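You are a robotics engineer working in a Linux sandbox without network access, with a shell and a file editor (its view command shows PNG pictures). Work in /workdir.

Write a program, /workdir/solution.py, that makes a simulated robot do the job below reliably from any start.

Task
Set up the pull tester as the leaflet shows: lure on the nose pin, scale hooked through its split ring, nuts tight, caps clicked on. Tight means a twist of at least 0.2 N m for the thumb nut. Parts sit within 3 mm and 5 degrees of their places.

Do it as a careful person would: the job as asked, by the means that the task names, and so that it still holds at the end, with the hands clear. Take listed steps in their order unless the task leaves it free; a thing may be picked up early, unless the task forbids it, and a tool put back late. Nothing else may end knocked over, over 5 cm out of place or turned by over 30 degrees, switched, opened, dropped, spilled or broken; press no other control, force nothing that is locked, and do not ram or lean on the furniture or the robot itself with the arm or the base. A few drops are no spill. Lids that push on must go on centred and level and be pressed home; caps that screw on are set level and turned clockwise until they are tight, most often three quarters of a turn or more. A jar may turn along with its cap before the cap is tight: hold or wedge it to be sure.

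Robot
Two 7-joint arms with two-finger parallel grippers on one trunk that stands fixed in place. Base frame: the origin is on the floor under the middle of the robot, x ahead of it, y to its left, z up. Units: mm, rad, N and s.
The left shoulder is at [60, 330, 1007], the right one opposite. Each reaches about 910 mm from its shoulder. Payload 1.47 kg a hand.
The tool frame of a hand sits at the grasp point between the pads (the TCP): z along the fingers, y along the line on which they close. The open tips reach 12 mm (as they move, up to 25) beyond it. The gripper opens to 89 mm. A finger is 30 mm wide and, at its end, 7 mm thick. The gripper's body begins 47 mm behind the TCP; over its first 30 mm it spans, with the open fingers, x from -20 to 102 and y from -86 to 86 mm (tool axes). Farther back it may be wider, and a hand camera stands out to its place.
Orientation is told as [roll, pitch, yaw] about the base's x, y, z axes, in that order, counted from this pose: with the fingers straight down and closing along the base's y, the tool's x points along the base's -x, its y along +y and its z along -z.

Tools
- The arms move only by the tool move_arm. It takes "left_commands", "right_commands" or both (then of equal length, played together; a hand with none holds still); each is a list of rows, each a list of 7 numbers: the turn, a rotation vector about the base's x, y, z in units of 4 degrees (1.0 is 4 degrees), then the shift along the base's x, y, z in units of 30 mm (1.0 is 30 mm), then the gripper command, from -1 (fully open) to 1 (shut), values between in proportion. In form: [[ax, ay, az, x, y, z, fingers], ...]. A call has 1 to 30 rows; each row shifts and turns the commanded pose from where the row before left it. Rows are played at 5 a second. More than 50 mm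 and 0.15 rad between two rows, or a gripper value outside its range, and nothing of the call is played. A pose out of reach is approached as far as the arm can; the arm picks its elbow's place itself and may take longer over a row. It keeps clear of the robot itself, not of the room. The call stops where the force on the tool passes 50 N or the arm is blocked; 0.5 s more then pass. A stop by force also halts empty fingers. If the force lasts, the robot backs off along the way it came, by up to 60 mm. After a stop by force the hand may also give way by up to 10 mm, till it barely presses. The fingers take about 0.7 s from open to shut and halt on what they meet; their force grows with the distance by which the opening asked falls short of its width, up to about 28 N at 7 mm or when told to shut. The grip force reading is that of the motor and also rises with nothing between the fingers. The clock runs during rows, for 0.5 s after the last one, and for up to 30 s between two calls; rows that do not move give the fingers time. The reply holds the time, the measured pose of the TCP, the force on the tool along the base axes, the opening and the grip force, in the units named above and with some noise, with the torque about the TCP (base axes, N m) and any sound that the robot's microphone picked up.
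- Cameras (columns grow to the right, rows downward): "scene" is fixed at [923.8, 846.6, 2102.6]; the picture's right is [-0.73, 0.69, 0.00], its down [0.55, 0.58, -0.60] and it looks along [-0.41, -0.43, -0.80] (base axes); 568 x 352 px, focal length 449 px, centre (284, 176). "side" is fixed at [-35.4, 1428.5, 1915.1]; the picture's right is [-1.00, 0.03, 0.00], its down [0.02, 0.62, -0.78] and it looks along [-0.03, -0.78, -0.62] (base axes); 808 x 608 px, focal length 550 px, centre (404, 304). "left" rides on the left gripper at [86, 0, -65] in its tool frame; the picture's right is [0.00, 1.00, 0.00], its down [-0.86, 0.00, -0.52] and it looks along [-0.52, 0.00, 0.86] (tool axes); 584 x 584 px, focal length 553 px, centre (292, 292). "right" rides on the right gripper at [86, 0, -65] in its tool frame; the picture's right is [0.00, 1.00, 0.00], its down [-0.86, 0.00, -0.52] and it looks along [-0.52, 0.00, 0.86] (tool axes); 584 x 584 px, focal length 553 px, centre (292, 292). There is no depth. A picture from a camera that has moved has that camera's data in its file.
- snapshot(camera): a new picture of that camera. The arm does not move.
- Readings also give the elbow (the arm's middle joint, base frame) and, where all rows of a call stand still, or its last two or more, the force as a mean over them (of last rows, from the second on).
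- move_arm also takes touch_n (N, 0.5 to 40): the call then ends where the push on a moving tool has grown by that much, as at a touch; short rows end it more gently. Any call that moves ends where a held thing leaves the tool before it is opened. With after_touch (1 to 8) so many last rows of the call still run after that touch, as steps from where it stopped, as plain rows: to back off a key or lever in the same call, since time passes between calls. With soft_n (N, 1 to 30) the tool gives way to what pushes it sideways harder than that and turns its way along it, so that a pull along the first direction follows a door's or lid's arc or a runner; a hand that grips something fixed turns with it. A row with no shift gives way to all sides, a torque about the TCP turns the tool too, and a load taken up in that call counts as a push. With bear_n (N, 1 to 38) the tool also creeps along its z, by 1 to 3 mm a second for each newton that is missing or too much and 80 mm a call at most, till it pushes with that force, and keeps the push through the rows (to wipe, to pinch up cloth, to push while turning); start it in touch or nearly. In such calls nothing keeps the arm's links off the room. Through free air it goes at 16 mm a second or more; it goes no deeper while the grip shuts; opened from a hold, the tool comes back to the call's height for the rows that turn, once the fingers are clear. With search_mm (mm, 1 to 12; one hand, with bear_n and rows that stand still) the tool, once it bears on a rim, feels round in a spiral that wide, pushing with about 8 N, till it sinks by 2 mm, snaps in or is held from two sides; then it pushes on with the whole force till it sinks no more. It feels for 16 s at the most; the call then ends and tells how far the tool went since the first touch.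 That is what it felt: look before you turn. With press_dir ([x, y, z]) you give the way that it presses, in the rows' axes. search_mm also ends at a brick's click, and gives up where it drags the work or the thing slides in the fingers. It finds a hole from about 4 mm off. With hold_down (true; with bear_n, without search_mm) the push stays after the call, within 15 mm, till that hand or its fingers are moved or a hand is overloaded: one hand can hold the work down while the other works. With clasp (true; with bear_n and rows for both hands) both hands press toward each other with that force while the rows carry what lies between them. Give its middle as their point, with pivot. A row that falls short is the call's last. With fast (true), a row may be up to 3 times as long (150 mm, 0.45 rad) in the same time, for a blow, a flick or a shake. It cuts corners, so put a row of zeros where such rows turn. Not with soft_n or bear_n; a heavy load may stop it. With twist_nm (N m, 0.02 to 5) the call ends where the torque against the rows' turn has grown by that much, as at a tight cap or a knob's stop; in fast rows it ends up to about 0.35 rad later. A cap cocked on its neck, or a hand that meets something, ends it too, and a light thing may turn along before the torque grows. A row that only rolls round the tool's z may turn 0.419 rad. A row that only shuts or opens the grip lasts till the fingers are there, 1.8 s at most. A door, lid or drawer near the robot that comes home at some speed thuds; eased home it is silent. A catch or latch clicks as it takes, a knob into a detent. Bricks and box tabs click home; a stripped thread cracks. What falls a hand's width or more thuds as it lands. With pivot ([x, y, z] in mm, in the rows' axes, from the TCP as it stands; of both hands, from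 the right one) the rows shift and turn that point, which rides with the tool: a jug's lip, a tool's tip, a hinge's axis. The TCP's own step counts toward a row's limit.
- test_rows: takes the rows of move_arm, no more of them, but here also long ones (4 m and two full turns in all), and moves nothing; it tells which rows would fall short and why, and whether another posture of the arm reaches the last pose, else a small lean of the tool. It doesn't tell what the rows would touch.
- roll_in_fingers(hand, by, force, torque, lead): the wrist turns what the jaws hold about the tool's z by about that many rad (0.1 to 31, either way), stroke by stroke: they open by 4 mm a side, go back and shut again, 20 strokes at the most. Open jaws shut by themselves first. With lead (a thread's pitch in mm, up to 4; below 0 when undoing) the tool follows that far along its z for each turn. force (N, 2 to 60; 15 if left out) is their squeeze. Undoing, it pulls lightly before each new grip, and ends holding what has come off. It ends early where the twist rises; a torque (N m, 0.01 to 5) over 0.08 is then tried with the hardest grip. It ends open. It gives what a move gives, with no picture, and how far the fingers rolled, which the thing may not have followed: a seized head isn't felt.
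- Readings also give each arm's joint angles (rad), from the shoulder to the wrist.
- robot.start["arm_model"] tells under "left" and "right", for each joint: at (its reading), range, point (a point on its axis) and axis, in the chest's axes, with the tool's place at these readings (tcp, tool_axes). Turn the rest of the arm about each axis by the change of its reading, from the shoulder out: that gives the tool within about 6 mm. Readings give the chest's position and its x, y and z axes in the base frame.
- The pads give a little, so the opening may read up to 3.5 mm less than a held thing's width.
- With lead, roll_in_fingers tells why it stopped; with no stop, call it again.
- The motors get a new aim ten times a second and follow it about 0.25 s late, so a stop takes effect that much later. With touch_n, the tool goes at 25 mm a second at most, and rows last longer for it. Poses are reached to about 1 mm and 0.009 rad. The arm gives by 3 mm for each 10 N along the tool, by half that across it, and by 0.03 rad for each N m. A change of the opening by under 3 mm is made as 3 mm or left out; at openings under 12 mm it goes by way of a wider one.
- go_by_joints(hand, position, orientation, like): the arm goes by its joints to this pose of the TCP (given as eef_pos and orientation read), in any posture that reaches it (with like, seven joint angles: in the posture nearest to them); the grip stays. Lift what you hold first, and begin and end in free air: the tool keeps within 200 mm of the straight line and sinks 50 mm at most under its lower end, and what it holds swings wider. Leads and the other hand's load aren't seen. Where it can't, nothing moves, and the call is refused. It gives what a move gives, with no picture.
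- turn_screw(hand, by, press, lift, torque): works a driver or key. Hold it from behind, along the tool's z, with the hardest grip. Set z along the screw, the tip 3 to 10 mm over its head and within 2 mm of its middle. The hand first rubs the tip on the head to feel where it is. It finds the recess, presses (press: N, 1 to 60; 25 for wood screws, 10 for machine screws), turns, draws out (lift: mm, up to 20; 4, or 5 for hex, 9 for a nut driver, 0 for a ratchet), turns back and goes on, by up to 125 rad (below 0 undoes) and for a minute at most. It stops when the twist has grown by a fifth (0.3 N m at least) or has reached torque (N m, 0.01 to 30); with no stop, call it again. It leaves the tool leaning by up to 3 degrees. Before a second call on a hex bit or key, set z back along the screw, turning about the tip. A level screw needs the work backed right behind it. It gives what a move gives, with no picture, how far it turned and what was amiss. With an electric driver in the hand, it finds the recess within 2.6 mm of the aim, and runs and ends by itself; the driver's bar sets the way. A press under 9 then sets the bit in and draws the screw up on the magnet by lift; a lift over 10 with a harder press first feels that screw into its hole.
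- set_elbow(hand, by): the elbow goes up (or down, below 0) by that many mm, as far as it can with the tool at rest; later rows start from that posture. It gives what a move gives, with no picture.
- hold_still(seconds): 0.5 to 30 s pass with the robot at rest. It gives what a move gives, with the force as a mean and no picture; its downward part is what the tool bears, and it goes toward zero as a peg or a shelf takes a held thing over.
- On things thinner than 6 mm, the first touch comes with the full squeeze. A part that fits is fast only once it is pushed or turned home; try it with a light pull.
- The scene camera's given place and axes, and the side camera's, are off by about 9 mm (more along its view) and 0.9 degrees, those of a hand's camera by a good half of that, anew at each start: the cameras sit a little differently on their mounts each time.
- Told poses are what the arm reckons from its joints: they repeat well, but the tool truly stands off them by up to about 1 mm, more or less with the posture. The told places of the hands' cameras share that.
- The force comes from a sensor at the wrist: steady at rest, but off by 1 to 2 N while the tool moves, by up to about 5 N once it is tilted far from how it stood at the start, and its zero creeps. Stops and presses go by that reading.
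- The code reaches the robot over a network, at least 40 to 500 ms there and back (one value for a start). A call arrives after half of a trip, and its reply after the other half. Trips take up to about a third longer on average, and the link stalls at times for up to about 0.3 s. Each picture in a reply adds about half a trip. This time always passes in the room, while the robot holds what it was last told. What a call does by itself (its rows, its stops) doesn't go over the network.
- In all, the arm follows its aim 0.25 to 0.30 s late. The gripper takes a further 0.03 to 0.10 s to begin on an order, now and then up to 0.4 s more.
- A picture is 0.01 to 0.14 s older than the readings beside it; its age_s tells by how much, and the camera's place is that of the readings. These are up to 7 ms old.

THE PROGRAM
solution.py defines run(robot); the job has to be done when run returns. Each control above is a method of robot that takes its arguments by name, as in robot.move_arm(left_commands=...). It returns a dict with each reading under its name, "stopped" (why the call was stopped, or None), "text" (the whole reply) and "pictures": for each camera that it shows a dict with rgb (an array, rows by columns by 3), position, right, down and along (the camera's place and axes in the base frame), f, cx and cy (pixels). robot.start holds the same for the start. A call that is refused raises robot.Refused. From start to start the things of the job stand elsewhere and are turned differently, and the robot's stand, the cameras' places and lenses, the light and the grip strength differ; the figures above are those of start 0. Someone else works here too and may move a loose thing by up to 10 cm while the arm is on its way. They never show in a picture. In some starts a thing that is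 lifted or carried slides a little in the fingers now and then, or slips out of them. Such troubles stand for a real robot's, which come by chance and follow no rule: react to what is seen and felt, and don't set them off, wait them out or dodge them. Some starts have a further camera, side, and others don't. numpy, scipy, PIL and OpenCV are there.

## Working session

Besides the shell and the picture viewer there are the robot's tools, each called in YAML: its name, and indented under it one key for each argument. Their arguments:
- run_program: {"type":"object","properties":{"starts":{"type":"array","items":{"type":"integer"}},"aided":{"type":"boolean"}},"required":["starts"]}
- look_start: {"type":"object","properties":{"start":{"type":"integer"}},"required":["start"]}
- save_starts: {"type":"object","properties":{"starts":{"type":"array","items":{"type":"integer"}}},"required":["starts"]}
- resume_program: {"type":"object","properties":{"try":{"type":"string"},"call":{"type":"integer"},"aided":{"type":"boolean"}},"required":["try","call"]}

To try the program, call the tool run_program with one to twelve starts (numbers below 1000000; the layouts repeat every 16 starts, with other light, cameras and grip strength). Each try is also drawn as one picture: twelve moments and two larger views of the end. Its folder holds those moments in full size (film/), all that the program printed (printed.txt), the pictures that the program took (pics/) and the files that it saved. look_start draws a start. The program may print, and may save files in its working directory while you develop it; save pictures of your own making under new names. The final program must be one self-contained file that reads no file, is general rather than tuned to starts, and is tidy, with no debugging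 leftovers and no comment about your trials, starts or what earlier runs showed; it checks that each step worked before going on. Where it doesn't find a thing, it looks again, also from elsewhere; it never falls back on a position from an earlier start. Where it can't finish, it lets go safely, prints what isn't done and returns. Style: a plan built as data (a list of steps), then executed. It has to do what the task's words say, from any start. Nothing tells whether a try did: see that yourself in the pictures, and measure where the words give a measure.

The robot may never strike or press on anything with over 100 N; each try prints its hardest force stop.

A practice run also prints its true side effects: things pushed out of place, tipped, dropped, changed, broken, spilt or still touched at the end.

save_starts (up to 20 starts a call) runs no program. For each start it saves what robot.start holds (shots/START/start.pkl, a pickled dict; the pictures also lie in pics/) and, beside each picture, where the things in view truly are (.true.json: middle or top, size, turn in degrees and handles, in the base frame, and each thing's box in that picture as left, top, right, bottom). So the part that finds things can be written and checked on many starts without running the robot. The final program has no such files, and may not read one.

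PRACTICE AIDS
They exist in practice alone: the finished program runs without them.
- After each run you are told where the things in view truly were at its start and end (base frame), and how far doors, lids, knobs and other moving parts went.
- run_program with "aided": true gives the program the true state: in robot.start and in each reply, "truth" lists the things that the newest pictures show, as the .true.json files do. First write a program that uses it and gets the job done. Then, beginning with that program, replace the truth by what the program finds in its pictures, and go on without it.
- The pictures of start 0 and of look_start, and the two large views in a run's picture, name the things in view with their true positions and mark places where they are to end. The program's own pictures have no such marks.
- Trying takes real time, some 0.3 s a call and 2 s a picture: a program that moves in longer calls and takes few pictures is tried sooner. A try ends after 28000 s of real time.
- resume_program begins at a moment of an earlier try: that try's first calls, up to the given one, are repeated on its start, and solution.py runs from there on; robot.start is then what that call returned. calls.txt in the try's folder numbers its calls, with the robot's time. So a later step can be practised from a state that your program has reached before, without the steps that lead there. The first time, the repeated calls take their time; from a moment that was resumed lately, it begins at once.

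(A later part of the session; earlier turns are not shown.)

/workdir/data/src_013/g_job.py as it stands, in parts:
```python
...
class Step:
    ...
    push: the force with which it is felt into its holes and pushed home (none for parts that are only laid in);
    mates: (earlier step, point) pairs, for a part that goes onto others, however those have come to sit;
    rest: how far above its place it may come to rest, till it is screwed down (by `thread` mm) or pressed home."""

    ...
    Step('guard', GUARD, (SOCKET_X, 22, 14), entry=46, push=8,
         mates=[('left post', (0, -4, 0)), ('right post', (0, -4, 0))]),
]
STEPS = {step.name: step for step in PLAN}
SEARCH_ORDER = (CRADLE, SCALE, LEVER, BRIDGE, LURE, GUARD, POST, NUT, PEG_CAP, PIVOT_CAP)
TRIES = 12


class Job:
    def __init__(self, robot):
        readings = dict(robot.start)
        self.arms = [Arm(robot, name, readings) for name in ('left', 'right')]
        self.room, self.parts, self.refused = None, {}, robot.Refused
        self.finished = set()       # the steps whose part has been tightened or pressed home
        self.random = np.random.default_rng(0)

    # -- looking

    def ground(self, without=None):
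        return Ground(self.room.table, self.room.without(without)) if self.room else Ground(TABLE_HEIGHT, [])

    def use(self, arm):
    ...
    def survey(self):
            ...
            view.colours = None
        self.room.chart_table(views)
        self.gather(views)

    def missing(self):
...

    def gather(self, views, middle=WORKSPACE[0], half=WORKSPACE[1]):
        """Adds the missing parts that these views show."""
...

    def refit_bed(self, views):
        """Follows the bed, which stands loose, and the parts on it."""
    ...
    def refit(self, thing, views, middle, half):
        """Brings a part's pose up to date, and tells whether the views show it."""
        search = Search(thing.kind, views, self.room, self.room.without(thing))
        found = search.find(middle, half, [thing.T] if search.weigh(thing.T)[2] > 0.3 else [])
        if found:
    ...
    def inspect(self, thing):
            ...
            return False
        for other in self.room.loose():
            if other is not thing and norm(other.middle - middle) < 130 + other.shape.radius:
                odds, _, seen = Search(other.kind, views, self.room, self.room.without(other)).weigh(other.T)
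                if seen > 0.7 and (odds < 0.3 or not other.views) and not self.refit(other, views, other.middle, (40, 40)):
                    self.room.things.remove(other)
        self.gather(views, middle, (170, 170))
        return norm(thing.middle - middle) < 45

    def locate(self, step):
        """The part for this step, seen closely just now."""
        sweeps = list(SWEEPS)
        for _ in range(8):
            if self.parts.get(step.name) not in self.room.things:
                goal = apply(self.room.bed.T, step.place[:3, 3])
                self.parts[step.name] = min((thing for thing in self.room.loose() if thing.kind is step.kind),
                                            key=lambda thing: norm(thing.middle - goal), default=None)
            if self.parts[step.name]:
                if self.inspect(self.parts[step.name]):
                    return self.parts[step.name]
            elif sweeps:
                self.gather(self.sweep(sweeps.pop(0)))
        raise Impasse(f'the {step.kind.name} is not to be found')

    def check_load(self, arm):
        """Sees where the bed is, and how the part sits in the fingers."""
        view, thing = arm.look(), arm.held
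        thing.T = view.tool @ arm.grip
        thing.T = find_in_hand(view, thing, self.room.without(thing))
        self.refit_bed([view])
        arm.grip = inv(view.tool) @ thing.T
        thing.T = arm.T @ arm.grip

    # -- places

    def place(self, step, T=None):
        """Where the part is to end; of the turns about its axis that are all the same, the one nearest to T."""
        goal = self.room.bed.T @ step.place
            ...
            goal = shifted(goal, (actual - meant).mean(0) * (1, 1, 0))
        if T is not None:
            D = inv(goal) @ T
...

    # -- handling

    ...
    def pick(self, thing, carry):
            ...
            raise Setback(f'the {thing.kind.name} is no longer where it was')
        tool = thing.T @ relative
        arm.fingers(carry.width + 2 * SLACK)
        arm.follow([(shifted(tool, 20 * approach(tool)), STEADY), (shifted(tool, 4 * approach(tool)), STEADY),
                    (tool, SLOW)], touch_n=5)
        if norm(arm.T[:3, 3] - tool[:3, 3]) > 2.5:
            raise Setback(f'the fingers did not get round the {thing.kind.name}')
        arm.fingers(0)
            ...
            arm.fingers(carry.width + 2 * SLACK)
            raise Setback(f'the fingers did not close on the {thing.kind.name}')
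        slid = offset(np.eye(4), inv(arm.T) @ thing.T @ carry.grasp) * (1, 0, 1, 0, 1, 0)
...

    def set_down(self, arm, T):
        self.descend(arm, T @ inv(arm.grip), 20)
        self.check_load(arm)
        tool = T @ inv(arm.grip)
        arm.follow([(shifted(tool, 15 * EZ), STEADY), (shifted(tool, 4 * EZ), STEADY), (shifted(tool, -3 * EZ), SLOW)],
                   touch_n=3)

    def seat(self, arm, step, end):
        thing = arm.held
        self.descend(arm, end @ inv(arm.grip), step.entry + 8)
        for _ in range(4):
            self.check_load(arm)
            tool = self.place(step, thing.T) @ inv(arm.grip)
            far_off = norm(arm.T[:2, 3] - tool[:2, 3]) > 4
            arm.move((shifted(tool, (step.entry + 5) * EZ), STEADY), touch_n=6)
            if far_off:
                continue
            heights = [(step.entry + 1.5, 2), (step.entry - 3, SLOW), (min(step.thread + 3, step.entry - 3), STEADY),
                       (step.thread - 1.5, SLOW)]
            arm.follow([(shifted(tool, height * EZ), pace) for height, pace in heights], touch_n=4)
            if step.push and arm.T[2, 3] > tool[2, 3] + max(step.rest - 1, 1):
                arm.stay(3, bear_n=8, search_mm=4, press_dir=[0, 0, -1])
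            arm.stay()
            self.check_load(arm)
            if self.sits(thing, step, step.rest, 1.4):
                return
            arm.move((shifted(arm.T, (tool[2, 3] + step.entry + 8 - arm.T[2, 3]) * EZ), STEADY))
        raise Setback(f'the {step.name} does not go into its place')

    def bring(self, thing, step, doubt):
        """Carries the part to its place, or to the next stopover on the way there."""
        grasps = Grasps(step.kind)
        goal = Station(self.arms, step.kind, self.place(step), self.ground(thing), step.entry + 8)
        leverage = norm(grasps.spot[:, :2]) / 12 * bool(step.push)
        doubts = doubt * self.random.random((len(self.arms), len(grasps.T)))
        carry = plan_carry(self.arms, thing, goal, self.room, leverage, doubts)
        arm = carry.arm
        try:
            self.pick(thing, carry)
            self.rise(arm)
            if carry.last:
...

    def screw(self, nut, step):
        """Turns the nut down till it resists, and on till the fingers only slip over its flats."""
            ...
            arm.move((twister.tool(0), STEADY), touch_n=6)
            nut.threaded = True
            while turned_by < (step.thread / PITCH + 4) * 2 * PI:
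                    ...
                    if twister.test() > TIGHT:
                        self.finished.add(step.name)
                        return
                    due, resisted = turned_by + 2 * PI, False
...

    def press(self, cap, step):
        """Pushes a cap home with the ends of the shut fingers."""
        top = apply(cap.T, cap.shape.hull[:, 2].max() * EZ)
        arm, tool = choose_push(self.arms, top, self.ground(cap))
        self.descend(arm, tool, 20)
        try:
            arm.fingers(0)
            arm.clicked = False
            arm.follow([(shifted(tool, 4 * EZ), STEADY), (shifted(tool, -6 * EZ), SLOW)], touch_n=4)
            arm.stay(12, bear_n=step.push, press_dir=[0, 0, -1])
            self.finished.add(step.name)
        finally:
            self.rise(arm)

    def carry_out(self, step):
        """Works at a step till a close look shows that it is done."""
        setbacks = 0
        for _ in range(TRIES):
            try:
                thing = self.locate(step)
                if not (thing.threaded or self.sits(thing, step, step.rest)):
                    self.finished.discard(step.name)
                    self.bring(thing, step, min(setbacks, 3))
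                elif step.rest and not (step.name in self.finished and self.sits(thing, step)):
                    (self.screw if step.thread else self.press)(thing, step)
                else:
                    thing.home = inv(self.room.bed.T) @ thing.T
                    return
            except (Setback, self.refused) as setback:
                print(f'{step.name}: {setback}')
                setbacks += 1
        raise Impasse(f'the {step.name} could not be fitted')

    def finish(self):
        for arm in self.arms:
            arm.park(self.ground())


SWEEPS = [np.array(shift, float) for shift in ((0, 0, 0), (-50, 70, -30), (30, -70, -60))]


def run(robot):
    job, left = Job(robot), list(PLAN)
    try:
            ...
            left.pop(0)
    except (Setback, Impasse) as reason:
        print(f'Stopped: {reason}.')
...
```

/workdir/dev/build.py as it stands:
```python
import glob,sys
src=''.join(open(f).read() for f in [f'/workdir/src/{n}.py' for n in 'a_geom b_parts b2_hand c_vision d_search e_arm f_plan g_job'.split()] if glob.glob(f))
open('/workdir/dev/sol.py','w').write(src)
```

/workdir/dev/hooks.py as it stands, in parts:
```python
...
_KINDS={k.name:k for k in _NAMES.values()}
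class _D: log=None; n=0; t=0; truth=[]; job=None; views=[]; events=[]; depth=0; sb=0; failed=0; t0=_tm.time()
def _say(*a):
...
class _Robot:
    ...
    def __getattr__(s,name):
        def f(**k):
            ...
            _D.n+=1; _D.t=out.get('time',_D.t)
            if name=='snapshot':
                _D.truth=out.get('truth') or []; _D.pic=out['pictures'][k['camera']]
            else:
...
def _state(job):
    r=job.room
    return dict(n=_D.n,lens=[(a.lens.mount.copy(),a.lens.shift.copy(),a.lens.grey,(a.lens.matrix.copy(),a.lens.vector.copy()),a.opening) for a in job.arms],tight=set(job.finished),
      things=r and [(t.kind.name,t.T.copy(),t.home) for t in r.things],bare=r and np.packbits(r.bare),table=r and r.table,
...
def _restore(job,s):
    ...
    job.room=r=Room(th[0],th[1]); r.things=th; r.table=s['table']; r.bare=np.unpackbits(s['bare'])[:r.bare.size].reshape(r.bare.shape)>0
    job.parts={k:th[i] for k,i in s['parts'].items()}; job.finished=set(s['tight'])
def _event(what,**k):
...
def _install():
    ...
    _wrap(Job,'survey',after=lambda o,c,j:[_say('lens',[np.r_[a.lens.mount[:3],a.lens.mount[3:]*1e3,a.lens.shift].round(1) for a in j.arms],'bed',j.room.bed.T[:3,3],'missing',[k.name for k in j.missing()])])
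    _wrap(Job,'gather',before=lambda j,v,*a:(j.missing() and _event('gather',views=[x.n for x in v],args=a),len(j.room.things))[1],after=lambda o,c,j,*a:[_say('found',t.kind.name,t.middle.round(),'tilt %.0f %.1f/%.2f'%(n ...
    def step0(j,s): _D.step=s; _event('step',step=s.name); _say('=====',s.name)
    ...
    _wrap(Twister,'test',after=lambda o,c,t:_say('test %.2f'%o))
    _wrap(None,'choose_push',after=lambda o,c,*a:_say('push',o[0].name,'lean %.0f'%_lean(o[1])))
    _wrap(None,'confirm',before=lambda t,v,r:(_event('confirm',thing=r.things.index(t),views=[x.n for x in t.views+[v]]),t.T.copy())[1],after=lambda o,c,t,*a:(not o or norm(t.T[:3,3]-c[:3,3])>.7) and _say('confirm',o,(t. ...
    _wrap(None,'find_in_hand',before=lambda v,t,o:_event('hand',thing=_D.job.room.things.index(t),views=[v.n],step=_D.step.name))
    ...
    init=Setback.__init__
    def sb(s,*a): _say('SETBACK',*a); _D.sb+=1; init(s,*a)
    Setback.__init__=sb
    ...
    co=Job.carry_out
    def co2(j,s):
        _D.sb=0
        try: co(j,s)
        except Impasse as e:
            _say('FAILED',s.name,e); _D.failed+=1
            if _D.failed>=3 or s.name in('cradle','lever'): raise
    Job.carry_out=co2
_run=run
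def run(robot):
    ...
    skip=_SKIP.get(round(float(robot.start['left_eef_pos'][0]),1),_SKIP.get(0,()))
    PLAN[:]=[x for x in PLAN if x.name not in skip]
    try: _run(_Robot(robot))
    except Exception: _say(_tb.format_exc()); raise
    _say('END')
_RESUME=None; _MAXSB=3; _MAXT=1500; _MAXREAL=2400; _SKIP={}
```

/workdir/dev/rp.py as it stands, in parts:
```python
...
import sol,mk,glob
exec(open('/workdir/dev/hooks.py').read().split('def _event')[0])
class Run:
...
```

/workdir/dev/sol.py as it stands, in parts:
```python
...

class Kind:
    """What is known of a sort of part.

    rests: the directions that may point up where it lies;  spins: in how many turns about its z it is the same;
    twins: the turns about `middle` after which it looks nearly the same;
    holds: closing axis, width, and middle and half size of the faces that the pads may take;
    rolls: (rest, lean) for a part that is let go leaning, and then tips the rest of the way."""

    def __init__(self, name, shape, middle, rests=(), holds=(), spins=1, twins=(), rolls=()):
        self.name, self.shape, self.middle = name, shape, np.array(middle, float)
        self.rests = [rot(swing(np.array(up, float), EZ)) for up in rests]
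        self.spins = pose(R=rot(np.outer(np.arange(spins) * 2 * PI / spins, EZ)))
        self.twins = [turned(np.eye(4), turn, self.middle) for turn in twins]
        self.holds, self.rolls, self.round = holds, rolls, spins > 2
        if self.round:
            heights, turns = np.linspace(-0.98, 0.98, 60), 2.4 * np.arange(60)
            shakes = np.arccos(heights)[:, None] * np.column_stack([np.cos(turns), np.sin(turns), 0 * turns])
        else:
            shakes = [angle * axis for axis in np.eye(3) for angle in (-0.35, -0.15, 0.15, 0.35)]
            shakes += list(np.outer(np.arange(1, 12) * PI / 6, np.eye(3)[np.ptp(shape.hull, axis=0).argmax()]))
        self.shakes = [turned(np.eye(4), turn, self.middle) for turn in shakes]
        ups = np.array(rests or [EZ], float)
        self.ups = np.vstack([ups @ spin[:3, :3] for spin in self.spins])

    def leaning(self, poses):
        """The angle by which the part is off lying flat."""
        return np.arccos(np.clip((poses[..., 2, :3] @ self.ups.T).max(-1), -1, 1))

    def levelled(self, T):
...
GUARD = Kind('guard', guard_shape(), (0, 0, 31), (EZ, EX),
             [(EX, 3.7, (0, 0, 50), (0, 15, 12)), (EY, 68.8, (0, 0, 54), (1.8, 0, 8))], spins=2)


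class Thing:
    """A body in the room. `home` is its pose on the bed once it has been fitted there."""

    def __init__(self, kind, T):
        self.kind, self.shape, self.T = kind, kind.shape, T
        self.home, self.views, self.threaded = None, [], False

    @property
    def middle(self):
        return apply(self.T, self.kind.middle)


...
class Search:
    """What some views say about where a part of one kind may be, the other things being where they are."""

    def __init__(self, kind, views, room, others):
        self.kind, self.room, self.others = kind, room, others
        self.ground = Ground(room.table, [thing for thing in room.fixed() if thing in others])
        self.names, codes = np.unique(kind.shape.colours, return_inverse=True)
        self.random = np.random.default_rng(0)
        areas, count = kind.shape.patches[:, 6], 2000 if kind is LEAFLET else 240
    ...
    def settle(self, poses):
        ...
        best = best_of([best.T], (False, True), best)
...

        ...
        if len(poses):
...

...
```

```bash
cd /workdir; cp -r src data/src_pre14; ./dev/x <<'EOF'
from ed import sub,between
# --- parts
between('b_parts','class Kind:','    def leaning','''class Kind:
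    """What is known of a sort of part.

    rests: the directions that may point up where it lies;  spins: in how many turns about its z it is the same;
    twins: the turns about `middle` after which it looks nearly the same;
    holds: closing axis, width, and middle and half size of the faces that the pads may take;
    rolls: (rest, lean) for a part that is let go leaning, and then tips the rest of the way;
    sheet: the thickness along x of a plain sheet, which is also the same upside down."""

    def __init__(self, name, shape, middle, rests=(), holds=(), spins=1, twins=(), rolls=(), sheet=0.0):
        self.name, self.shape, self.middle = name, shape, np.array(middle, float)
        self.holds, self.rolls, self.round, self.sheet = holds, rolls, spins > 2, sheet
        self.rests = [rot(swing(np.array(up, float), EZ)) for up in rests]
        self.spins = pose(R=rot(np.outer(np.arange(spins) * 2 * PI / spins, EZ)))
        if sheet:
            self.spins = np.vstack([self.spins, turned(self.spins, PI * EX, self.middle)])
        self.twins = [turned(np.eye(4), turn, self.middle) for turn in twins]
        if self.round:
            heights, turns = np.linspace(-0.98, 0.98, 60), 2.4 * np.arange(60)
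            shakes = np.arccos(heights)[:, None] * np.column_stack([np.cos(turns), np.sin(turns), 0 * turns])
        else:
            shakes = [angle * axis for axis in np.eye(3) for angle in (-0.35, -0.15, 0.15, 0.35)]
            shakes += list(np.outer(np.arange(1, 12) * PI / 6, np.eye(3)[np.ptp(shape.hull, axis=0).argmax()]))
        self.shakes = [turned(np.eye(4), turn, self.middle) for turn in shakes]
        ups = np.array(rests or [EZ], float)
        self.ups = np.vstack([ups @ spin[:3, :3] for spin in self.spins])

''')
sub('b_parts','''(1.8, 0, 8))], spins=2)''','''(1.8, 0, 8))],
             spins=2, twins=[PI / 2 * EX], sheet=3.7)''')
between('b_parts','class Thing:','    @property','''class Thing:
    """A body in the room.

    home: its pose on the bed, once it has been fitted there;  views: those in which it was last seen closely;
    caught: whether a thread or a catch holds it;  fast: whether it is tight, or has clicked home."""

    def __init__(self, kind, T):
        self.kind, self.shape, self.T = kind, kind.shape, T
        self.home, self.views, self.caught, self.fast = None, [], False, False

''')
# --- search
sub('d_search','''    """What some views say about where a part of one kind may be, the other things being where they are."""

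    def __init__(self, kind, views, room, others):
        self.kind, self.room, self.others = kind, room, others
        self.ground = Ground(room.table, [thing for thing in room.fixed() if thing in others])
''','''    """What some views say about where a part of one kind may be, the other things being where they are.

    Parts that are fitted higher over the bed than `level` lie on it, and not under it."""

    def __init__(self, kind, views, room, others, level=math.inf):
        self.kind, self.room, self.others = kind, room, others
        self.ground = Ground(room.table, [thing for thing in room.fixed()
                                          if thing in others and (thing.home is None or thing.home[2, 3] < level)])
''')
sub('d_search','''        best = best_of([best.T], (False, True), best)
        return best if best.odds > min(0.3, 1.8 - 4 * best.borne) and best.borne > 0.25 else None
''','''        best = best_of([best.T], (False, True), best)
        return best if self.likely(best) else None

    @staticmethod
    def likely(thing):
        return thing.odds > min(0.3, 1.8 - 4 * thing.borne) and thing.borne > 0.25
''')
between('d_search','def find_in_hand',None,'''def find_in_hand(view, thing, others):
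    """The pose of a held part. It counts as slid or turned between the pads only where the picture clearly says so."""
    axes, pads = view.tool[:3, :3], apply(view.tool, 16 * EZ)
    roll = 0.05 if thing.kind is LURE else 0.008

    def fitted(T, spreads, passes):
        guess = Thing(thing.kind, T)
        fit([view], {guess: spreads}, others, passes, axes, lying=False)
        borne, due = support([view], guess, others)
        return borne / (due + 15), due, guess.T

    share, due, still = fitted(thing.T, [0.5, 0.3, 0.5, roll, 0.01, roll], ROUGH[2:] + FINE)
    slid = max((fitted(shifted(turned(thing.T, axes @ (0, turn, 0), pads), axes @ (x, 0, z)),
                       [1.5, 0.4, 1.5, roll, 0.03, roll], ROUGH + FINE)
                for x, z, turn in np.vstack([np.zeros(3), np.diag([4, 4, 0.15]), -np.diag([4, 4, 0.15])])),
               key=operator.itemgetter(0))
    return slid[2] if slid[0] > share + 0.1 and due > 35 else still
''')
# --- arm
sub('e_arm','''class Impasse(Exception):''','''class Miss(Setback):
    """The fingers can't get hold of the part as it lies."""


class Slip(Setback):
    """The part has left the fingers."""


class Impasse(Exception):''')
sub('e_arm','self.opening, self.parked, self.clicked = WIDEST','self.opening, self.parked, self.snapped = WIDEST')
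sub('e_arm','''    def look(self):
        picture = self.robot.snapshot(camera=self.name)['pictures'][self.name]
''','''    def listen(self, reply):
        heard = reply['text'].partition('heard')[2]
        self.snapped |= 'snap' in heard or 'click' in heard
        return reply

    def look(self):
        picture = self.listen(self.robot.snapshot(camera=self.name))['pictures'][self.name]
''')
sub('e_arm','''        self.readings.update(control(**arguments))
        self.clicked |= 'click' in self.readings['text'].lower()
''','''        self.readings.update(self.listen(control(**arguments)))
''')
sub('e_arm',"raise Setback(f'the {thing.kind.name} slipped","raise Slip(f'the {thing.kind.name} slipped")
# --- plan
between('f_plan','            for depth in (3.2, 5','def approach','''            reaches = [(spots[:, 2].min() + depth, asides, 3) for depth in (3.2, 5, 7.5, 11, 16, 24)]
            if kind.sheet and abs(z[0]) > 0.7:      # where it lies flat, the pads' corners go down to its underside
                reaches += [((kind.sheet / 2 - 0.4 - 15 * abs(R[0, 0])) / abs(z[0]) - aside * R[0, 0] / z[0], [aside], 1.4)
                            for aside in (-16, -12, 0, 12, 16)]
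            for tip, xs, least in reaches:
                origins = np.outer(xs, EX) + (tip - fingertip(width)) * EZ
                near = body[(np.abs(body[:, 1]) > width / 2) | (body[:, 2] < origins[0, 2] - 45), None]
                for origin in origins if tip < spots[:, 2].max() + 8 else ():
                    inset = np.minimum(15 - np.abs(spots[:, 0] - origin[0]), tip - spots[:, 2])
                    in_the_way = ((near - origin > boxes[..., 0]) & (near - origin < boxes[..., 1])).all(-1)
                    if inset.max() > least and not in_the_way.any():
                        touched = face[inset > 0] + centre
                        spot = touched.mean(0)
                        cost = 6 / inset.max() + 4 / (2 + norm(touched.std(0))) + norm(spot - kind.middle) / 60
                        yield pose(centre + R @ origin, R), width, spot, cost


''')
sub('f_plan','''        checks = ((hand_outline(width, width + 2 * SLACK), 0, 1.2, 1.2), (ends, 2, 1.2, 3), (body, 8, 4, 10))''',
'''        checks = ((hand_outline(width, width + 2 * SLACK), 0, 0.2, 0.2), (ends, 2, 0.2, 3), (body, 8, 4, 10))''')
sub('f_plan','np.maximum(1 - gap / ample, 0), np.inf)','np.maximum(1 - gap / ample, 0) + 6 * (gap < 1.2), np.inf)')
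sub('f_plan','''def plan_carry(arms, thing, goal, room, last_costs, doubts):
    """The next carry on the cheapest way to the goal, which is a Station; stopovers change the grasp or the arm."""
''','''def plan_carry(arms, thing, goal, room, last_costs, doubts, focuses):
    """The next carry on the cheapest way to the goal, which is a Station.

    Stopovers near the focuses change the grasp or the arm."""
''')
sub('f_plan','''    grip, ways, onward =''','''    if np.isinf(start.costs.min()):
        raise Miss(f'no grasp fits the {kind.name} where it lies')
    grip, ways, onward =''')
sub('f_plan','enumerate(FOCUSES)','enumerate(focuses)')
sub('f_plan',"raise Setback(f'no grasp takes","raise Miss(f'no grasp takes")
between('f_plan','def choose_push','class Twister','''def rate_pushes(arms, points, grounds):
    """The cheapest way to have the ends of the shut fingers at each of these points in turn: cost, arm and tool poses."""
    lean, heading = (a.reshape(-1, 1) for a in np.meshgrid(np.arange(-4, 5) * 0.15, np.arange(24) * PI / 12))
    R = rot(heading * EZ) @ rot(lean * EY) @ DOWN
    corners = np.column_stack([-15 * np.sign(R[:, 2, 0].round(3)), 0 * lean, fingertip(0) + 0 * lean])
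    tools = pose(points[:, None] - (R @ corners[..., None])[..., 0], R)
    costs = sum(rate_tools(arms, stop, np.zeros(len(R)), ground, 25) for stop, ground in zip(tools, grounds))
    which, best = np.unravel_index((costs + 0.5 * (lean[:, 0] != 0)).argmin(), costs.shape)
    return costs[which, best], arms[which], tools[:, best]


def choose_shove(arms, thing, room, random):
    """An arm, and the first and last pose of its tool, for pushing a part out into the open."""
    ground, cluttered = Ground(room.table, room.without(thing)), Ground(room.table, room.things)
    skin, cloud = apply(thing.T, thing.shape.skin), apply(thing.T, thing.shape.cloud) - thing.middle
    found = [(math.inf, None, None)]
    for way, length in itertools.product(rot(np.outer(np.arange(12) * PI / 6, EZ)) @ EX, (20, 40, 70)):
        path = skin + np.linspace(0, length, 12)[:, None, None] * way
        met = cloud[np.abs(cloud @ np.cross(way, EZ)) < 10]
        line = thing.middle + ((met @ way).min() + np.linspace(-22, length - 8, 12))[:, None] * way
        line[:, 2] = ground.height(line, 16).max() + 1.5
        if (line[0, 2] < thing.middle[2] + met[:, 2].max() - 2 and ground.gap(path, -3).min() > -2
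                and room.bare[room.grid.index(path[-1])].all()):
            cost, arm, tools = rate_pushes(arms, line[[0, -1]], (cluttered, ground))
            space = min(ground.space(room)[ground.index(path[-1])].min(), 20)
            found.append((cost - space + length / 10 + 2 * way[0] + 4 * random.random(), arm, tools))
    cost, arm, tools = min(found, key=operator.itemgetter(0))
    if np.isinf(cost):
        raise Setback(f'the {thing.kind.name} can be neither gripped nor pushed free')
    return arm, tools


''')
EOF
python3 - <<'EOF'
import sys; sys.path.insert(0,'/workdir/dev')
from ed import sub,between
between('g_job','class Step:','STEPS =','''class Step:
    """One picture of the leaflet: a part, and its place in the bed's frame.

    entry: how high over its place the part can first touch what it goes onto;
    feel: whether it is felt into its holes;
    lead_in: (shift along y, height over the entry, tilt about x) for a part that goes in with one corner first;
    onto: the earlier steps whose parts a mishap may put out of place before this one is on;
    mate: the point on each of these that it goes onto, however they have come to sit;
    rest: how far above its place it may come to rest, till it is screwed down (by `thread` mm) or pressed home."""

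    def __init__(self, name, kind, place, turn=0.0, entry=0.0, feel=True, lead_in=((0, 1.5, 0), (0, -3, 0)),
                 onto=(), mate=None, rest=0.0, thread=0.0):
        self.name, self.kind, self.place = name, kind, pose(place, rot(turn * EZ))
        self.entry, self.feel, self.lead_in, self.onto, self.mate = entry, feel, lead_in, onto, mate
        self.rest, self.thread = rest, thread

    def way(self, side):
        """The last stretch of the part's way, as poses in the frame of its place, each with a pace."""
        lead_in = [(pose((0, side * y, self.entry + z), rot(side * tilt * EX)), SLOW) for y, z, tilt in self.lead_in]
        return lead_in + [(pose(min(self.thread + 3, self.entry - 3) * EZ), STEADY), (pose((self.thread - 1.5) * EZ), SLOW)]


CORNER_FIRST = ((2.5, 6, 0.12), (2.5, 0, 0.12), (-2, 0, 0.12), (-2, -5, 0), (0, -10, 0))
PLAN = [
    Step('cradle', CRADLE, (0, STUD_Y, 0), entry=50),
    Step('lure', LURE, (0, 104, 21), entry=9, feel=False),
    Step('bridge', BRIDGE, (0, STUD_Y, 12), entry=38, onto=['lure']),
    Step('far nut', NUT, (STUD_X, STUD_Y, 38), entry=12, rest=8, thread=6.4),
    Step('near nut', NUT, (-STUD_X, STUD_Y, 38), entry=12, rest=8, thread=6.4),
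    Step('lever', LEVER, PIVOT, turn=0.015, entry=21.5),
    Step('pivot cap', PIVOT_CAP, (*PIVOT[:2], 12), entry=10, rest=5),
    Step('scale', SCALE, (0, -51, 18.2), entry=17, feel=False, onto=['lever']),
    Step('peg cap', PEG_CAP, (0, -130.45, 31), entry=11, onto=['lever', 'scale'], mate=(PEG_X, 0, 0), rest=5),
    Step('left post', POST, (SOCKET_X, SOCKET_YS[0] + 0.3, 0), entry=13),
    Step('right post', POST, (SOCKET_X, SOCKET_YS[1] - 0.3, 0), turn=PI, entry=13),
    Step('guard', GUARD, (SOCKET_X, 22, 14), entry=46, feel=False, lead_in=CORNER_FIRST,
         onto=['left post', 'right post'], mate=(0, -4, 0)),
]
''')
EOF
```

```text
(no output)
```

```bash
cd /workdir; python3 - <<'EOF'
import sys; sys.path.insert(0,'/workdir/dev')
from ed import sub,between
sub('g_job','''    mate: the point on each of these that it goes onto, however they have come to sit;
''','''    mates: (earlier step, point) pairs, for a part that goes onto others, however those have come to sit;
''')
sub('g_job','onto=(), mate=None,','onto=(), mates=(),')
sub('g_job','self.onto, self.mate = entry, feel, lead_in, onto, mate','self.onto, self.mates = entry, feel, lead_in, onto, mates')
sub('g_job',"onto=['lever', 'scale'], mate=(PEG_X, 0, 0), rest=5),","rest=5,\n         onto=['lever', 'scale'], mates=[('lever', (PEG_X, 0, 0))]),")
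sub('g_job',"mate=(0, -4, 0)),","mates=[('left post', (0, -4, 0)), ('right post', (0, -4, 0))]),")
between('g_job','STEPS =','    # -- looking','''STEPS = {step.name: step for step in PLAN}
PLAN += [STEPS['lever'], STEPS['scale']]        # these two can still shift, so they get a last look
SEARCH_ORDER = (CRADLE, SCALE, LEVER, BRIDGE, LURE, GUARD, POST, NUT, PEG_CAP, PIVOT_CAP)
SWEEPS = [np.array(shift, float) for shift in ((0, 0, 0), (-50, 70, -30), (30, -70, -60))]
TRIES = 25


class Job:
    def __init__(self, robot):
        readings = dict(robot.start)
        self.arms = [Arm(robot, name, readings) for name in ('left', 'right')]
        self.troubles = (Setback, robot.Refused)
        self.room, self.parts = None, {}
        self.fitted = set()         # the steps that have been seen done
        self.unseen = []            # the kinds of part that the last sweep did not find
        self.random = np.random.default_rng(0)

''')
sub('g_job','''
SWEEPS = [np.array(shift, float) for shift in ((0, 0, 0), (-50, 70, -30), (30, -70, -60))]


def run''','''
def run''')
between('g_job','    def gather(self','    def refit_bed','''    def gather(self, views, middle=WORKSPACE[0], half=WORKSPACE[1], phantoms=()):
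        """Adds the missing parts that these views show, but none where a phantom was taken for one."""
        for kind in self.missing():
            thing = Search(kind, views, self.room, self.room.things + list(phantoms)).find(middle, half)
            if thing:
                self.room.things.append(thing)

''')
sub('g_job','''        search = Search(thing.kind, views, self.room, self.room.without(thing))
        found =''','''        level = math.inf if thing.home is None else thing.home[2, 3] + 1
        search = Search(thing.kind, views, self.room, self.room.without(thing), level)
        found =''')
between('g_job','        for other in self.room.loose():','    def check_load','''        for other in self.room.loose():
            if other is not thing and norm(other.middle - middle) < 130 + other.shape.radius:
                self.recheck(other, views)
        self.gather(views, middle, (170, 170))
        return norm(thing.middle - middle) < 45

    def recheck(self, thing, views):
        """Forgets a part if these views show its spot, and not the part."""
        search = Search(thing.kind, views, self.room, self.room.without(thing))
        if search.weigh(thing.T)[2] > 0.7:
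            again = search.sharpen(thing.T, ROUGH + FINE, thing.kind.leaning(thing.T) < 0.04)
            if not search.likely(again):
                self.room.things.remove(thing)
            elif not thing.views:
                thing.T = again.T

    def locate(self, step):
        """The part for this step, seen closely just now."""
        sweeps, phantoms = SWEEPS[1:] + SWEEPS, []
        for _ in range(12):
            if self.parts.get(step.name) not in self.room.things:
                goal = apply(self.room.bed.T, step.place[:3, 3])
                self.parts[step.name] = min((thing for thing in self.room.loose() if thing.kind is step.kind),
                                            key=lambda thing: norm(thing.middle - goal), default=None)
            thing = self.parts[step.name]
            if sweeps and (not thing or any(kind not in self.unseen for kind in self.missing())):
                self.gather(self.sweep(sweeps.pop(0)), phantoms=phantoms[1:])
                self.unseen = self.missing()
            elif thing and self.inspect(thing):
                return thing
            elif thing and thing not in self.room.things:
                phantoms.append(thing)
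        raise Impasse(f'the {step.kind.name} is not to be found')

''')
between('g_job','        if T is not None:','    # -- handling','''        if T is None:
            return goal
        if step.kind.round:
            D = inv(goal) @ T
            return goal @ pose(R=rot(math.atan2(D[1, 0] - D[0, 1], D[0, 0] + D[1, 1]) * EZ))
        return max(goal @ step.kind.spins, key=lambda spun: (spun * T)[:3, :3].sum())

    def sits(self, thing, step, proud=0.0, slack=1.0):
        """Whether the part is in its place, or at most so many mm above it."""
        goal, centre = self.place(step, thing.T), (thing.shape.hull.max(0) + thing.shape.hull.min(0)) / 2
        shift = apply(thing.T, centre) - apply(goal, centre)
        turn = offset(goal, thing.T)[3:] * ((1, 0.4, 1) if thing.kind is LURE else 1)
        return norm(shift[:2]) < 2.3 * slack and -2.5 < shift[2] < proud + 1.5 * slack and norm(turn) < 0.07 * slack

''')
sub('g_job','of the turns about its axis that are all the same, the one nearest to T','of its turns that are all the same, the one nearest to T')
sub('g_job','''        tool = thing.T @ relative
''','''        tool = thing.T @ relative
        if np.ptp(apply(thing.T, thing.shape.hull)[:, 2]) < 5:
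            tool = shifted(tool, -EZ)       # so that the fingertips brush the ground as they shut
''')
sub('g_job',"raise Setback(f'the fingers did not get round","raise Miss(f'the fingers did not get round")
sub('g_job',"raise Setback(f'the fingers did not close on the {thing","raise Miss(f'the fingers did not close on the {thing")
between('g_job','    def set_down','    def screw','''    def set_down(self, arm, T):
        self.descend(arm, T @ inv(arm.grip), 20)
        self.check_load(arm)
        tool = T @ inv(arm.grip)
        arm.follow([(shifted(tool, 15 * EZ), STEADY), (shifted(tool, 4 * EZ), STEADY), (shifted(tool, -3 * EZ), SLOW)],
                   touch_n=3)
        if arm.T[2, 3] > tool[2, 3] + 6:
            raise Setback(f'something lies where the {arm.held.kind.name} was to be set down')

    def seat(self, arm, step, end):
        thing = arm.held
        self.descend(arm, end @ inv(arm.grip), step.entry + 8)
        for attempt in range(4):
            self.check_load(arm)
            aside = 0.5 * attempt * self.random.normal(size=3) * (1, 1, 0)
            place, tool = (shifted(T, aside) for T in (self.place(step), self.place(step, thing.T) @ inv(arm.grip)))
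            far_off = norm(arm.T[:2, 3] - tool[:2, 3]) > 5
            arm.move((shifted(tool, (step.entry + 5) * EZ), STEADY), touch_n=6)
            if far_off:
                continue
            arm.follow([(place @ T @ inv(place) @ tool, pace) for T, pace in step.way((-1) ** attempt)], touch_n=4)
            if step.feel and arm.T[2, 3] > tool[2, 3] + max(step.rest - 1, 1):
                arm.stay(3, bear_n=8, search_mm=4, press_dir=[0, 0, -1])
            arm.stay()
            self.check_load(arm)
            if self.sits(thing, step, step.rest, 1.4) or arm.snapped:
                return
            arm.move((shifted(arm.T, (tool[2, 3] + step.entry + 8 - arm.T[2, 3]) * EZ), STEADY))
        raise Setback(f'the {step.name} does not go into its place')

    def plan(self, thing, step, doubt, focuses):
        """A carry toward the part's place; the more doubt there is, the more it may differ from the last one."""
        grasps = Grasps(step.kind)
        goal = Station(self.arms, step.kind, self.place(step), self.ground(thing), step.entry + 8)
        return plan_carry(self.arms, thing, goal, self.room, norm(grasps.spot[:, :2]) / 12 * step.feel,
                          doubt * self.random.random((len(self.arms), len(grasps.T))),
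                          [focus + doubt * self.random.normal(size=2) * (15, 50) for focus in focuses])

    def bring(self, thing, step, doubt):
        """Carries the part to its place, or to the next stopover on the way there. A cap is pushed home at once."""
        carry = self.plan(thing, step, doubt, FOCUSES)
        arm, arm.snapped = carry.arm, False
        try:
            self.pick(thing, carry)
            self.rise(arm)
            if not carry.last:
                self.set_down(arm, carry.end)
            else:
                self.seat(arm, step, carry.end)
                if step.rest and not step.thread and not arm.snapped:
                    arm.follow([(shifted(arm.T, -14 * EZ), SLOW)], touch_n=12)
        except self.troubles:
            self.put_back(arm, carry.start)
            raise
        finally:
            self.let_go(arm, carry.width)
            self.rise(arm)
        thing.caught = thing.fast = arm.snapped

    def put_back(self, arm, T):
        """Sets down what the hand holds where it came from, or failing that, on what is under it."""
        try:
            if arm.held:
                self.rise(arm)
                self.set_down(arm, T)
        except self.troubles:
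            if arm.held:
                arm.follow([(shifted(arm.T, (self.room.table - arm.T[2, 3]) * EZ), STEADY)], touch_n=4)

    def slide(self, thing, step, doubt):
        """Puts a fitted part that has shifted back in its place, without lifting it."""
        carry = self.plan(thing, step, doubt, [])
        arm = carry.arm
        try:
            self.pick(thing, carry)
            tool = self.place(step, thing.T) @ inv(arm.grip)
            arm.follow([(shifted(tool, (arm.T[2, 3] - tool[2, 3]) * EZ), SLOW)], touch_n=4)
        finally:
            self.let_go(arm, carry.width)
            self.rise(arm)

    def shove(self, thing):
        """Pushes a part that can't be gripped where it lies out into the open."""
        arm, (first, last) = choose_shove(self.arms, thing, self.room, self.random)
        self.descend(arm, first, 45)
        try:
            arm.fingers(0)
            arm.follow([(first, STEADY)], touch_n=4)
            arm.follow([(shifted(last, (arm.T[2, 3] - first[2, 3]) * EZ), STEADY)], touch_n=5)
        finally:
            self.rise(arm)

''')
sub('g_job','nut.threaded = True','nut.caught = True')
sub('g_job','''                        self.finished.add(step.name)
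                        return''','''                        nut.fast = True
                        return''')
between('g_job','    def press(self','\ndef run','''    def press(self, cap, step):
        """Pushes a cap home with the ends of the shut fingers. One that is right down already may not click again."""
        top = apply(cap.T, cap.shape.hull[:, 2].max() * EZ)
        cost, arm, (tool,) = rate_pushes(self.arms, top[None], [self.ground(cap)])
        if np.isinf(cost):
            raise Setback(f'no hand can press the {step.name}')
        self.descend(arm, tool, 20)
        try:
            arm.snapped = False
            arm.fingers(0)
            arm.follow([(shifted(tool, 4 * EZ), STEADY), (shifted(tool, -6 * EZ), SLOW)], touch_n=4)
            arm.stay(12, bear_n=26, press_dir=[0, 0, -1])
        finally:
            self.rise(arm)
        cap.caught = cap.fast = arm.snapped or self.sits(cap, step)

    def advance(self, step, doubt, misses):
        """Looks at the step's part and does the next thing that it needs. Tells whether it needed nothing."""
        thing = self.locate(step)
        if thing.caught or self.sits(thing, step, step.rest):
            if not step.rest or thing.fast:
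                thing.home = inv(self.room.bed.T) @ thing.T
                self.fitted.add(step.name)
                return True
            (self.screw if step.thread else self.press)(thing, step)
        elif step.name in self.fitted and self.sits(thing, step, slack=6):
            self.slide(thing, step, doubt)
        elif misses % 3 == 2:
            self.shove(thing)
        else:
            thing.home = None
            self.bring(thing, step, doubt)
        return False

    def carry_out(self, step):
        """Works at a step till a close look shows that it is done."""
        doubt = misses = 0
        for _ in range(TRIES):
            try:
                if self.advance(step, min(doubt, 3), misses):
                    return
                misses = 0
            except self.troubles as trouble:
                print(f'{step.name}: {trouble}')
                doubt += not isinstance(trouble, Slip)
                misses = misses + 1 if isinstance(trouble, Miss) else 0
                if step.name not in self.fitted and not misses:
                    for name in step.onto:
                        self.carry_out(STEPS[name])
        raise Impasse(f'the {step.name} could not be fitted')

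    def finish(self):
        """Takes the hands away."""
        for arm in self.arms:
            try:
                arm.park(self.ground())
            except self.troubles as trouble:
                print(f'The {arm.name} hand is not parked: {trouble}')

''')
sub('g_job','except (Setback, Impasse) as reason:','except (Impasse, *job.troubles) as reason:')
sub('g_job','''        self.room.chart_table(views)
        self.gather(views)
''','''        self.room.chart_table(views)
        self.gather(views)
''')
EOF
sed -n '/def run/,$p' src/g_job.py
```

```text
def run(robot):
    job, left = Job(robot), list(PLAN)
    try:
        job.survey()
        while left:
            job.carry_out(left[0])
            left.pop(0)
    except (Impasse, *job.troubles) as reason:
        print(f'Stopped: {reason}.')
    job.finish()
    print('Not done: ' + ', '.join(step.name for step in left) if left else 'The pull tester is set up.')
```

```bash
cd /workdir; python3 - <<'EOF'
import sys; sys.path.insert(0,'/workdir/dev')
from ed import sub,between
sub('e_arm','''        heard = reply['text'].partition('heard')[2]
        self.snapped |= 'snap' in heard or 'click' in heard
''','''        self.snapped |= 'snap' in reply['text'].partition('heard')[2]
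''')
sub('g_job','self.rest, self.thread = rest, thread','self.rest, self.thread, self.clicks = rest, thread, rest > 0 and not thread')
sub('g_job','if step.rest and not step.thread and not arm.snapped:','if step.clicks and not arm.snapped:')
sub('g_job','''            self.rise(arm)
        thing.caught = thing.fast = arm.snapped
''','''            self.rise(arm)
            thing.caught = thing.fast = step.clicks and arm.snapped
''')
sub('g_job','fingers. One that is right down already may not click again."""','fingers. One that takes a second push silently was home before."""')
sub('g_job','cap.caught = cap.fast = arm.snapped or self.sits(cap, step)','cap.caught, cap.fast = True, arm.snapped or cap.caught')
between('g_job','    def advance(self','    def finish','''    def carry_out(self, step):
        """Looks at the step's part and does the next thing that it needs, till a look shows that it needs nothing."""
        doubt, misses, shaken = 0, 0, False
        for _ in range(TRIES):
            try:
                thing = self.locate(step)
                if norm(thing.middle - apply(self.place(step), step.kind.middle)) > 15:
                    thing.home, thing.caught, thing.fast = None, False, False
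                if thing.caught or self.sits(thing, step, step.rest):
                    if thing.fast or not step.rest:
                        thing.home = inv(self.room.bed.T) @ thing.T
                        self.fitted.add(step.name)
                        return
                    (self.press if step.clicks else self.screw)(thing, step)
                elif step.name in self.fitted and self.sits(thing, step, slack=6):
                    self.slide(thing, step, doubt)
                elif shaken and step.onto:
                    for name in step.onto:
                        self.carry_out(STEPS[name])
                elif misses == 2:
                    self.shove(thing)
                else:
                    thing.home = None
                    self.bring(thing, step, doubt)
                misses, shaken = 0, False
            except self.troubles as trouble:
                print(f'{step.name}: {trouble}')
                doubt = min(doubt + (not isinstance(trouble, Slip)), 3)
                misses = misses + 1 if isinstance(trouble, Miss) else 0
                shaken = not misses
        raise Impasse(f'the {step.name} could not be fitted')

''')
s=open('/workdir/dev/hooks.py').read()
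s=s.replace("tight=set(job.finished)","tight=set(job.fitted),fast=r and [(t.caught,t.fast) for t in r.things]").replace("job.finished=set(s['tight'])","job.fitted=set(s['tight'])\n    for t,f in zip(th,s.get('fast',[])): t.caught,t.fast=f")
s=s.replace("""    _wrap(None,'choose_push',after=lambda o,c,*a:_say('push',o[0].name,'lean %.0f'%_lean(o[1])))
""","""    _wrap(Job,'press',before=lambda j,c,s:_say('PRESS'))
    _wrap(Job,'slide',before=lambda j,*a:_say('SLIDE'))
    _wrap(Job,'sweep',before=lambda j,*a:j.room and _say('SWEEP',[k.name for k in j.missing()]))
    _wrap(None,'choose_shove',before=lambda a,t,*r:_event('shove',thing=_D.job.room.things.index(t),step=_D.step.name),after=lambda o,c,*a:_say('SHOVE',o[0].name,'lean %.0f'%_lean(o[1][0]),o[1][:,:3,3].round().tolist()))
    _wrap(Job,'recheck',before=lambda j,t,v:_event('recheck',thing=j.room.things.index(t),views=[x.n for x in v]),after=lambda o,c,j,t,v:t not in j.room.things and _say('FORGOT',_cmp(t)))
    rise=Job.rise
    def rise2(j,arm):
        rise(j,arm)
        if arm.held and _D.step.name in _D.drop: _D.drop.remove(_D.step.name); _say('DEV DROP'); arm.fingers(89); arm.fingers(0)
    Job.rise=rise2
""")
s=s.replace("lambda j,v,*a:(j.missing()","lambda j,v,*a,**k:(j.missing()").replace("after=lambda o,c,j,*a:[_say('found',t.kind.name,t.middle.round(),'tilt %.0f %.1f/%.2f'%(np.degrees(np.arccos(np.clip(t.T[2,2],-1,1))),t.odds,t.borne))","after=lambda o,c,j,*a,**k:[_say('found',_cmp(t) if a[1:] else '%s %s'%(t.kind.name,t.middle.round()),'%.1f/%.2f'%(t.odds,t.borne))")
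s=s.replace("""    def sb(s,*a): _say('SETBACK',*a); _D.sb+=1; init(s,*a)""","""    def sb(s,*a): _say('SETBACK',*a); _D.sb+=not isinstance(s,Slip); init(s,*a)""")
s=s.replace("""    def co2(j,s):
        _D.sb=0
        try: co(j,s)
        except Impasse as e:
            _say('FAILED',s.name,e); _D.failed+=1
            if _D.failed>=3 or s.name in('cradle','lever'): raise
""","""    def co2(j,s):
        outer=(_D.step,_D.sb); _D.sb=0; _D.depth+=1
        try: co(j,s)
        except Impasse as e:
            _say('FAILED',s.name,e); _D.failed+=1
            if _D.failed>=3 or s.name in('cradle','lever'): raise
        finally: _D.step,_D.sb=outer; _D.depth-=1
""")
s=s.replace("class _D: log=None;","class _D: step=None; drop=[]; log=None;")
s=s.replace("    PLAN[:]=[x for x in PLAN if x.name not in skip]\n","    PLAN[:]=[x for x in PLAN if x.name not in skip]\n    _D.drop=list(_DROP.get(round(float(robot.start['left_eef_pos'][0]),1),()))\n")
s=s.replace("_SKIP={}","_SKIP={}; _DROP={}")
s=s.replace("_D.truth=out.get('truth') or []; _D.pic","_D.truth=(out.get('truth') or [])+[t for t in _D.truth if _D.last=='snapshot' or 0]; _D.pic").replace("            if name=='snapshot':","            _D.last=None\n            if name=='snapshot':") if 0 else s
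open('/workdir/dev/hooks.py','w').write(s)
EOF
cat dev/build.py; grep -n "def co2" -B12 -A10 dev/hooks.py | cut -c1-200
```

```text
import glob,sys
src=''.join(open(f).read() for f in [f'/workdir/src/{n}.py' for n in 'a_geom b_parts b2_hand c_vision d_search e_arm f_plan g_job'.split()] if glob.glob(f))
open('/workdir/dev/sol.py','w').write(src)
91-        t=arm.held; d=apply(arm.grip,t.kind.middle)-apply(c,t.kind.middle); _say('load slid',d.round(1),np.degrees(rotvec(arm.grip[:3,:3]@c[:3,:3].T)).round(1),_err(j,t,_D.step))
92-    _wrap(Job,'check_load',before=lambda j,a:a.grip.copy(),after=load)
93-    init=Setback.__init__
94-    def sb(s,*a): _say('SETBACK',*a); _D.sb+=not isinstance(s,Slip); init(s,*a)
95-    Setback.__init__=sb
96-    loc=Job.locate
97-    def loc2(j,s):
98-        if _D.sb>=_MAXSB: raise Impasse('dev: too many setbacks')
99-        if _D.t>_MAXT: raise Impasse('dev: time')
100-        return loc(j,s)
101-    Job.locate=loc2
102-    co=Job.carry_out
103:    def co2(j,s):
104-        outer=(_D.step,_D.sb); _D.sb=0; _D.depth+=1
105-        try: co(j,s)
106-        except Impasse as e:
107-            _say('FAILED',s.name,e); _D.failed+=1
108-            if _D.failed>=3 or s.name in('cradle','lever'): raise
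109-        finally: _D.step,_D.sb=outer; _D.depth-=1
110-    Job.carry_out=co2
111-_run=run
112-def run(robot):
113-    _D.log=open('mylog.txt','w'); _D.calls=open('mycalls.txt','w'); _D.ev=open('events.pkl','wb'); _install()
```

```bash
cd /workdir; python3 dev/build.py; ./dev/x <<'EOF'
import time
r=Run('013_start12'); e=[e for e in r.E if e['what']=='plan' and e['step']=='guard'][0]; j=r.job(e)
for a in j.arms: a.readings[a.name+'_gripper_width']=89
t=j.room.things[e['thing']]
t0=time.time(); G=Grasps(GUARD); print(len(G.T),time.time()-t0)
def lean(T): return np.degrees(np.arccos(np.clip(-T[2,2],-1,1)))
c=j.plan(t,STEPS['guard'],0,FOCUSES); print(c.arm.name,c.width,lean(c.tool),c.last,time.time()-t0)
rng=np.random.default_rng(0); g=j.ground(t)
n=0
while n<10:
    T=pose((rng.uniform(480,720),rng.uniform(-100,300),0),rot(rng.uniform(0,6.3)*EZ)@GUARD.rests[1])
    T=g.drop(GUARD.shape.cloud,T,0); H=g.height(apply(T,GUARD.shape.cloud))
    if np.ptp(H)>1: continue
    n+=1; t.T=T; t0=time.time()
    try:
        c=j.plan(t,STEPS['guard'],0,FOCUSES); print(t.middle.round(),c.arm.name,c.width,'%.0f>%.0f'%(lean(c.tool),lean(c.end@c.grasp)),c.last,'tip',apply(c.grasp,fingertip(c.width)*EZ).round(1),c.end[:3,3].round(),'%.2f'%c.end[2,2],'%.1fs'%(time.time()-t0))
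    except Setback as x: print(t.middle.round(),x)
EOF
```

```text
2260 0.3234684467315674
left 3.7 9.980479413872173 True 0.8142344951629639
[457. 241. 742.] left 68.8 30>60 False tip [ 6.1  0.  39. ] [540.   0. 740.] 1.00 3.3s
[655. 200. 752.] right 68.8 30>60 False tip [ 6.1  0.  39. ] [540.   0. 740.] 1.00 3.6s
[673. 226. 752.] right 68.8 40>50 False tip [ 8.2  0.  40. ] [540.   0. 740.] 1.00 3.3s
[521.  64. 742.] left 68.8 30>60 False tip [ 6.1  0.  39. ] [540.   0. 740.] 1.00 3.6s
[528. 193. 742.] left 68.8 40>50 False tip [-8.2  0.  45.2] [540.   0. 740.] 1.00 3.5s
[493. 263. 742.] right 68.8 40>50 False tip [-8.2  0.  45.2] [540.   0. 740.] 1.00 3.2s
[509. 239. 742.] left 68.8 30>60 False tip [ 6.1  0.  39. ] [540.   0. 740.] 1.00 3.2s
[477. 165. 742.] right 68.8 40>50 False tip [-8.2  0.  45.2] [540.   0. 740.] 1.00 3.0s
[617. 282. 752.] left 68.8 0>0 False tip [ 1.4  0.  54. ] [667. 216. 752.] 0.00 10.0s
[672. 284. 752.] left 68.8 0>0 False tip [ 1.4  0.  54. ] [667. 216. 752.] 0.00 9.4s
```

```bash
cd /workdir; ./dev/x <<'EOF'
import time
from refit_set import load
r=Run('013_start14'); e=[e for e in r.E if e['what']=='refit' and e['state']['n']==133][0]; j,V=load(r,'013_start14',e)
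t=j.room.things[e['thing']]; j.refit(t,V,*e['args']); print(cmp(t))
def lean(T): return np.degrees(np.arccos(np.clip(-T[2,2],-1,1)))
try:
    c=j.plan(t,STEPS['lure'],0,FOCUSES); print(c.arm.name,lean(c.tool),c.last,apply(c.grasp,fingertip(c.width)*EZ).round(1))
except Setback as x: print(x)
t0=time.time(); a,T=choose_shove(j.arms,t,j.room,j.random); print(a.name,lean(T[0]),T[:,:3,3].round(),time.time()-t0)
g=Ground(j.room.table,j.room.things); im=np.uint8(np.clip((g.grown[0]-735)*6,0,255)); im=cv2.cvtColor(im,cv2.COLOR_GRAY2BGR)
p=[g.index(apply(x,fingertip(0)*EZ)) for x in T]; cv2.arrowedLine(im,(int(p[0][1]),int(p[0][0])),(int(p[1][1]),int(p[1][0])),(0,0,255),2)
cv2.imwrite('/tmp/o.png',np.hstack([im[100:584+100,900:1400],V[0].rgb[...,::-1]]))
EOF
```

```text
lure at [510.9 322.3 748.9] tilt 1.4 /0 err [-0.1  0.3 -0.1] dyaw 0
no grasp fits the lure where it lies
left 8.594366926962195 [[532. 389. 778.]
 [505. 342. 778.]] 1.4147875308990479
```

View /tmp/o.png

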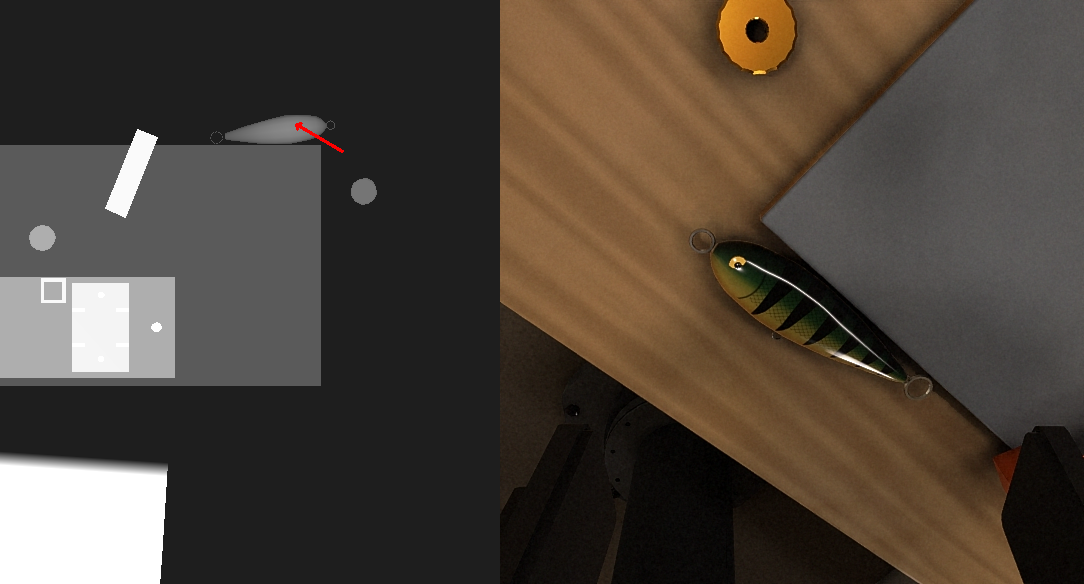

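```bash
cd /workdir; ./dev/x <<'EOF'
from refit_set import load
ims=[]
for run in ('013_start14','013_start0','013_start12'):
    r=Run(run,100); e=[e for e in r.E if e['what']=='refit'][0]; j,V=load(r,run,e)
    g=Ground(j.room.table,j.room.things); im=np.uint8(np.clip((g.grown[0]-735)*6,0,255)); im=cv2.cvtColor(im,cv2.COLOR_GRAY2BGR)
    b=j.room.bare[j.room.grid.index(g.points(0))]; im[~b]=im[~b]//2+np.uint8([0,0,90])
    ims.append(cv2.resize(im,None,fx=.45,fy=.45)); xs=np.flatnonzero(b[:,700:1000].mean(1)>.5); print(run,xs[0]+g.origin[0],j.room.board.T[:3,3])
cv2.imwrite('/tmp/o.png',np.vstack(ims))
EOF
```

```text
013_start14 443 [644.33  20.13 750.16]
013_start0 483 [694.23 -29.95 750.35]
013_start12 483 [694.81 119.26 750.38]
```

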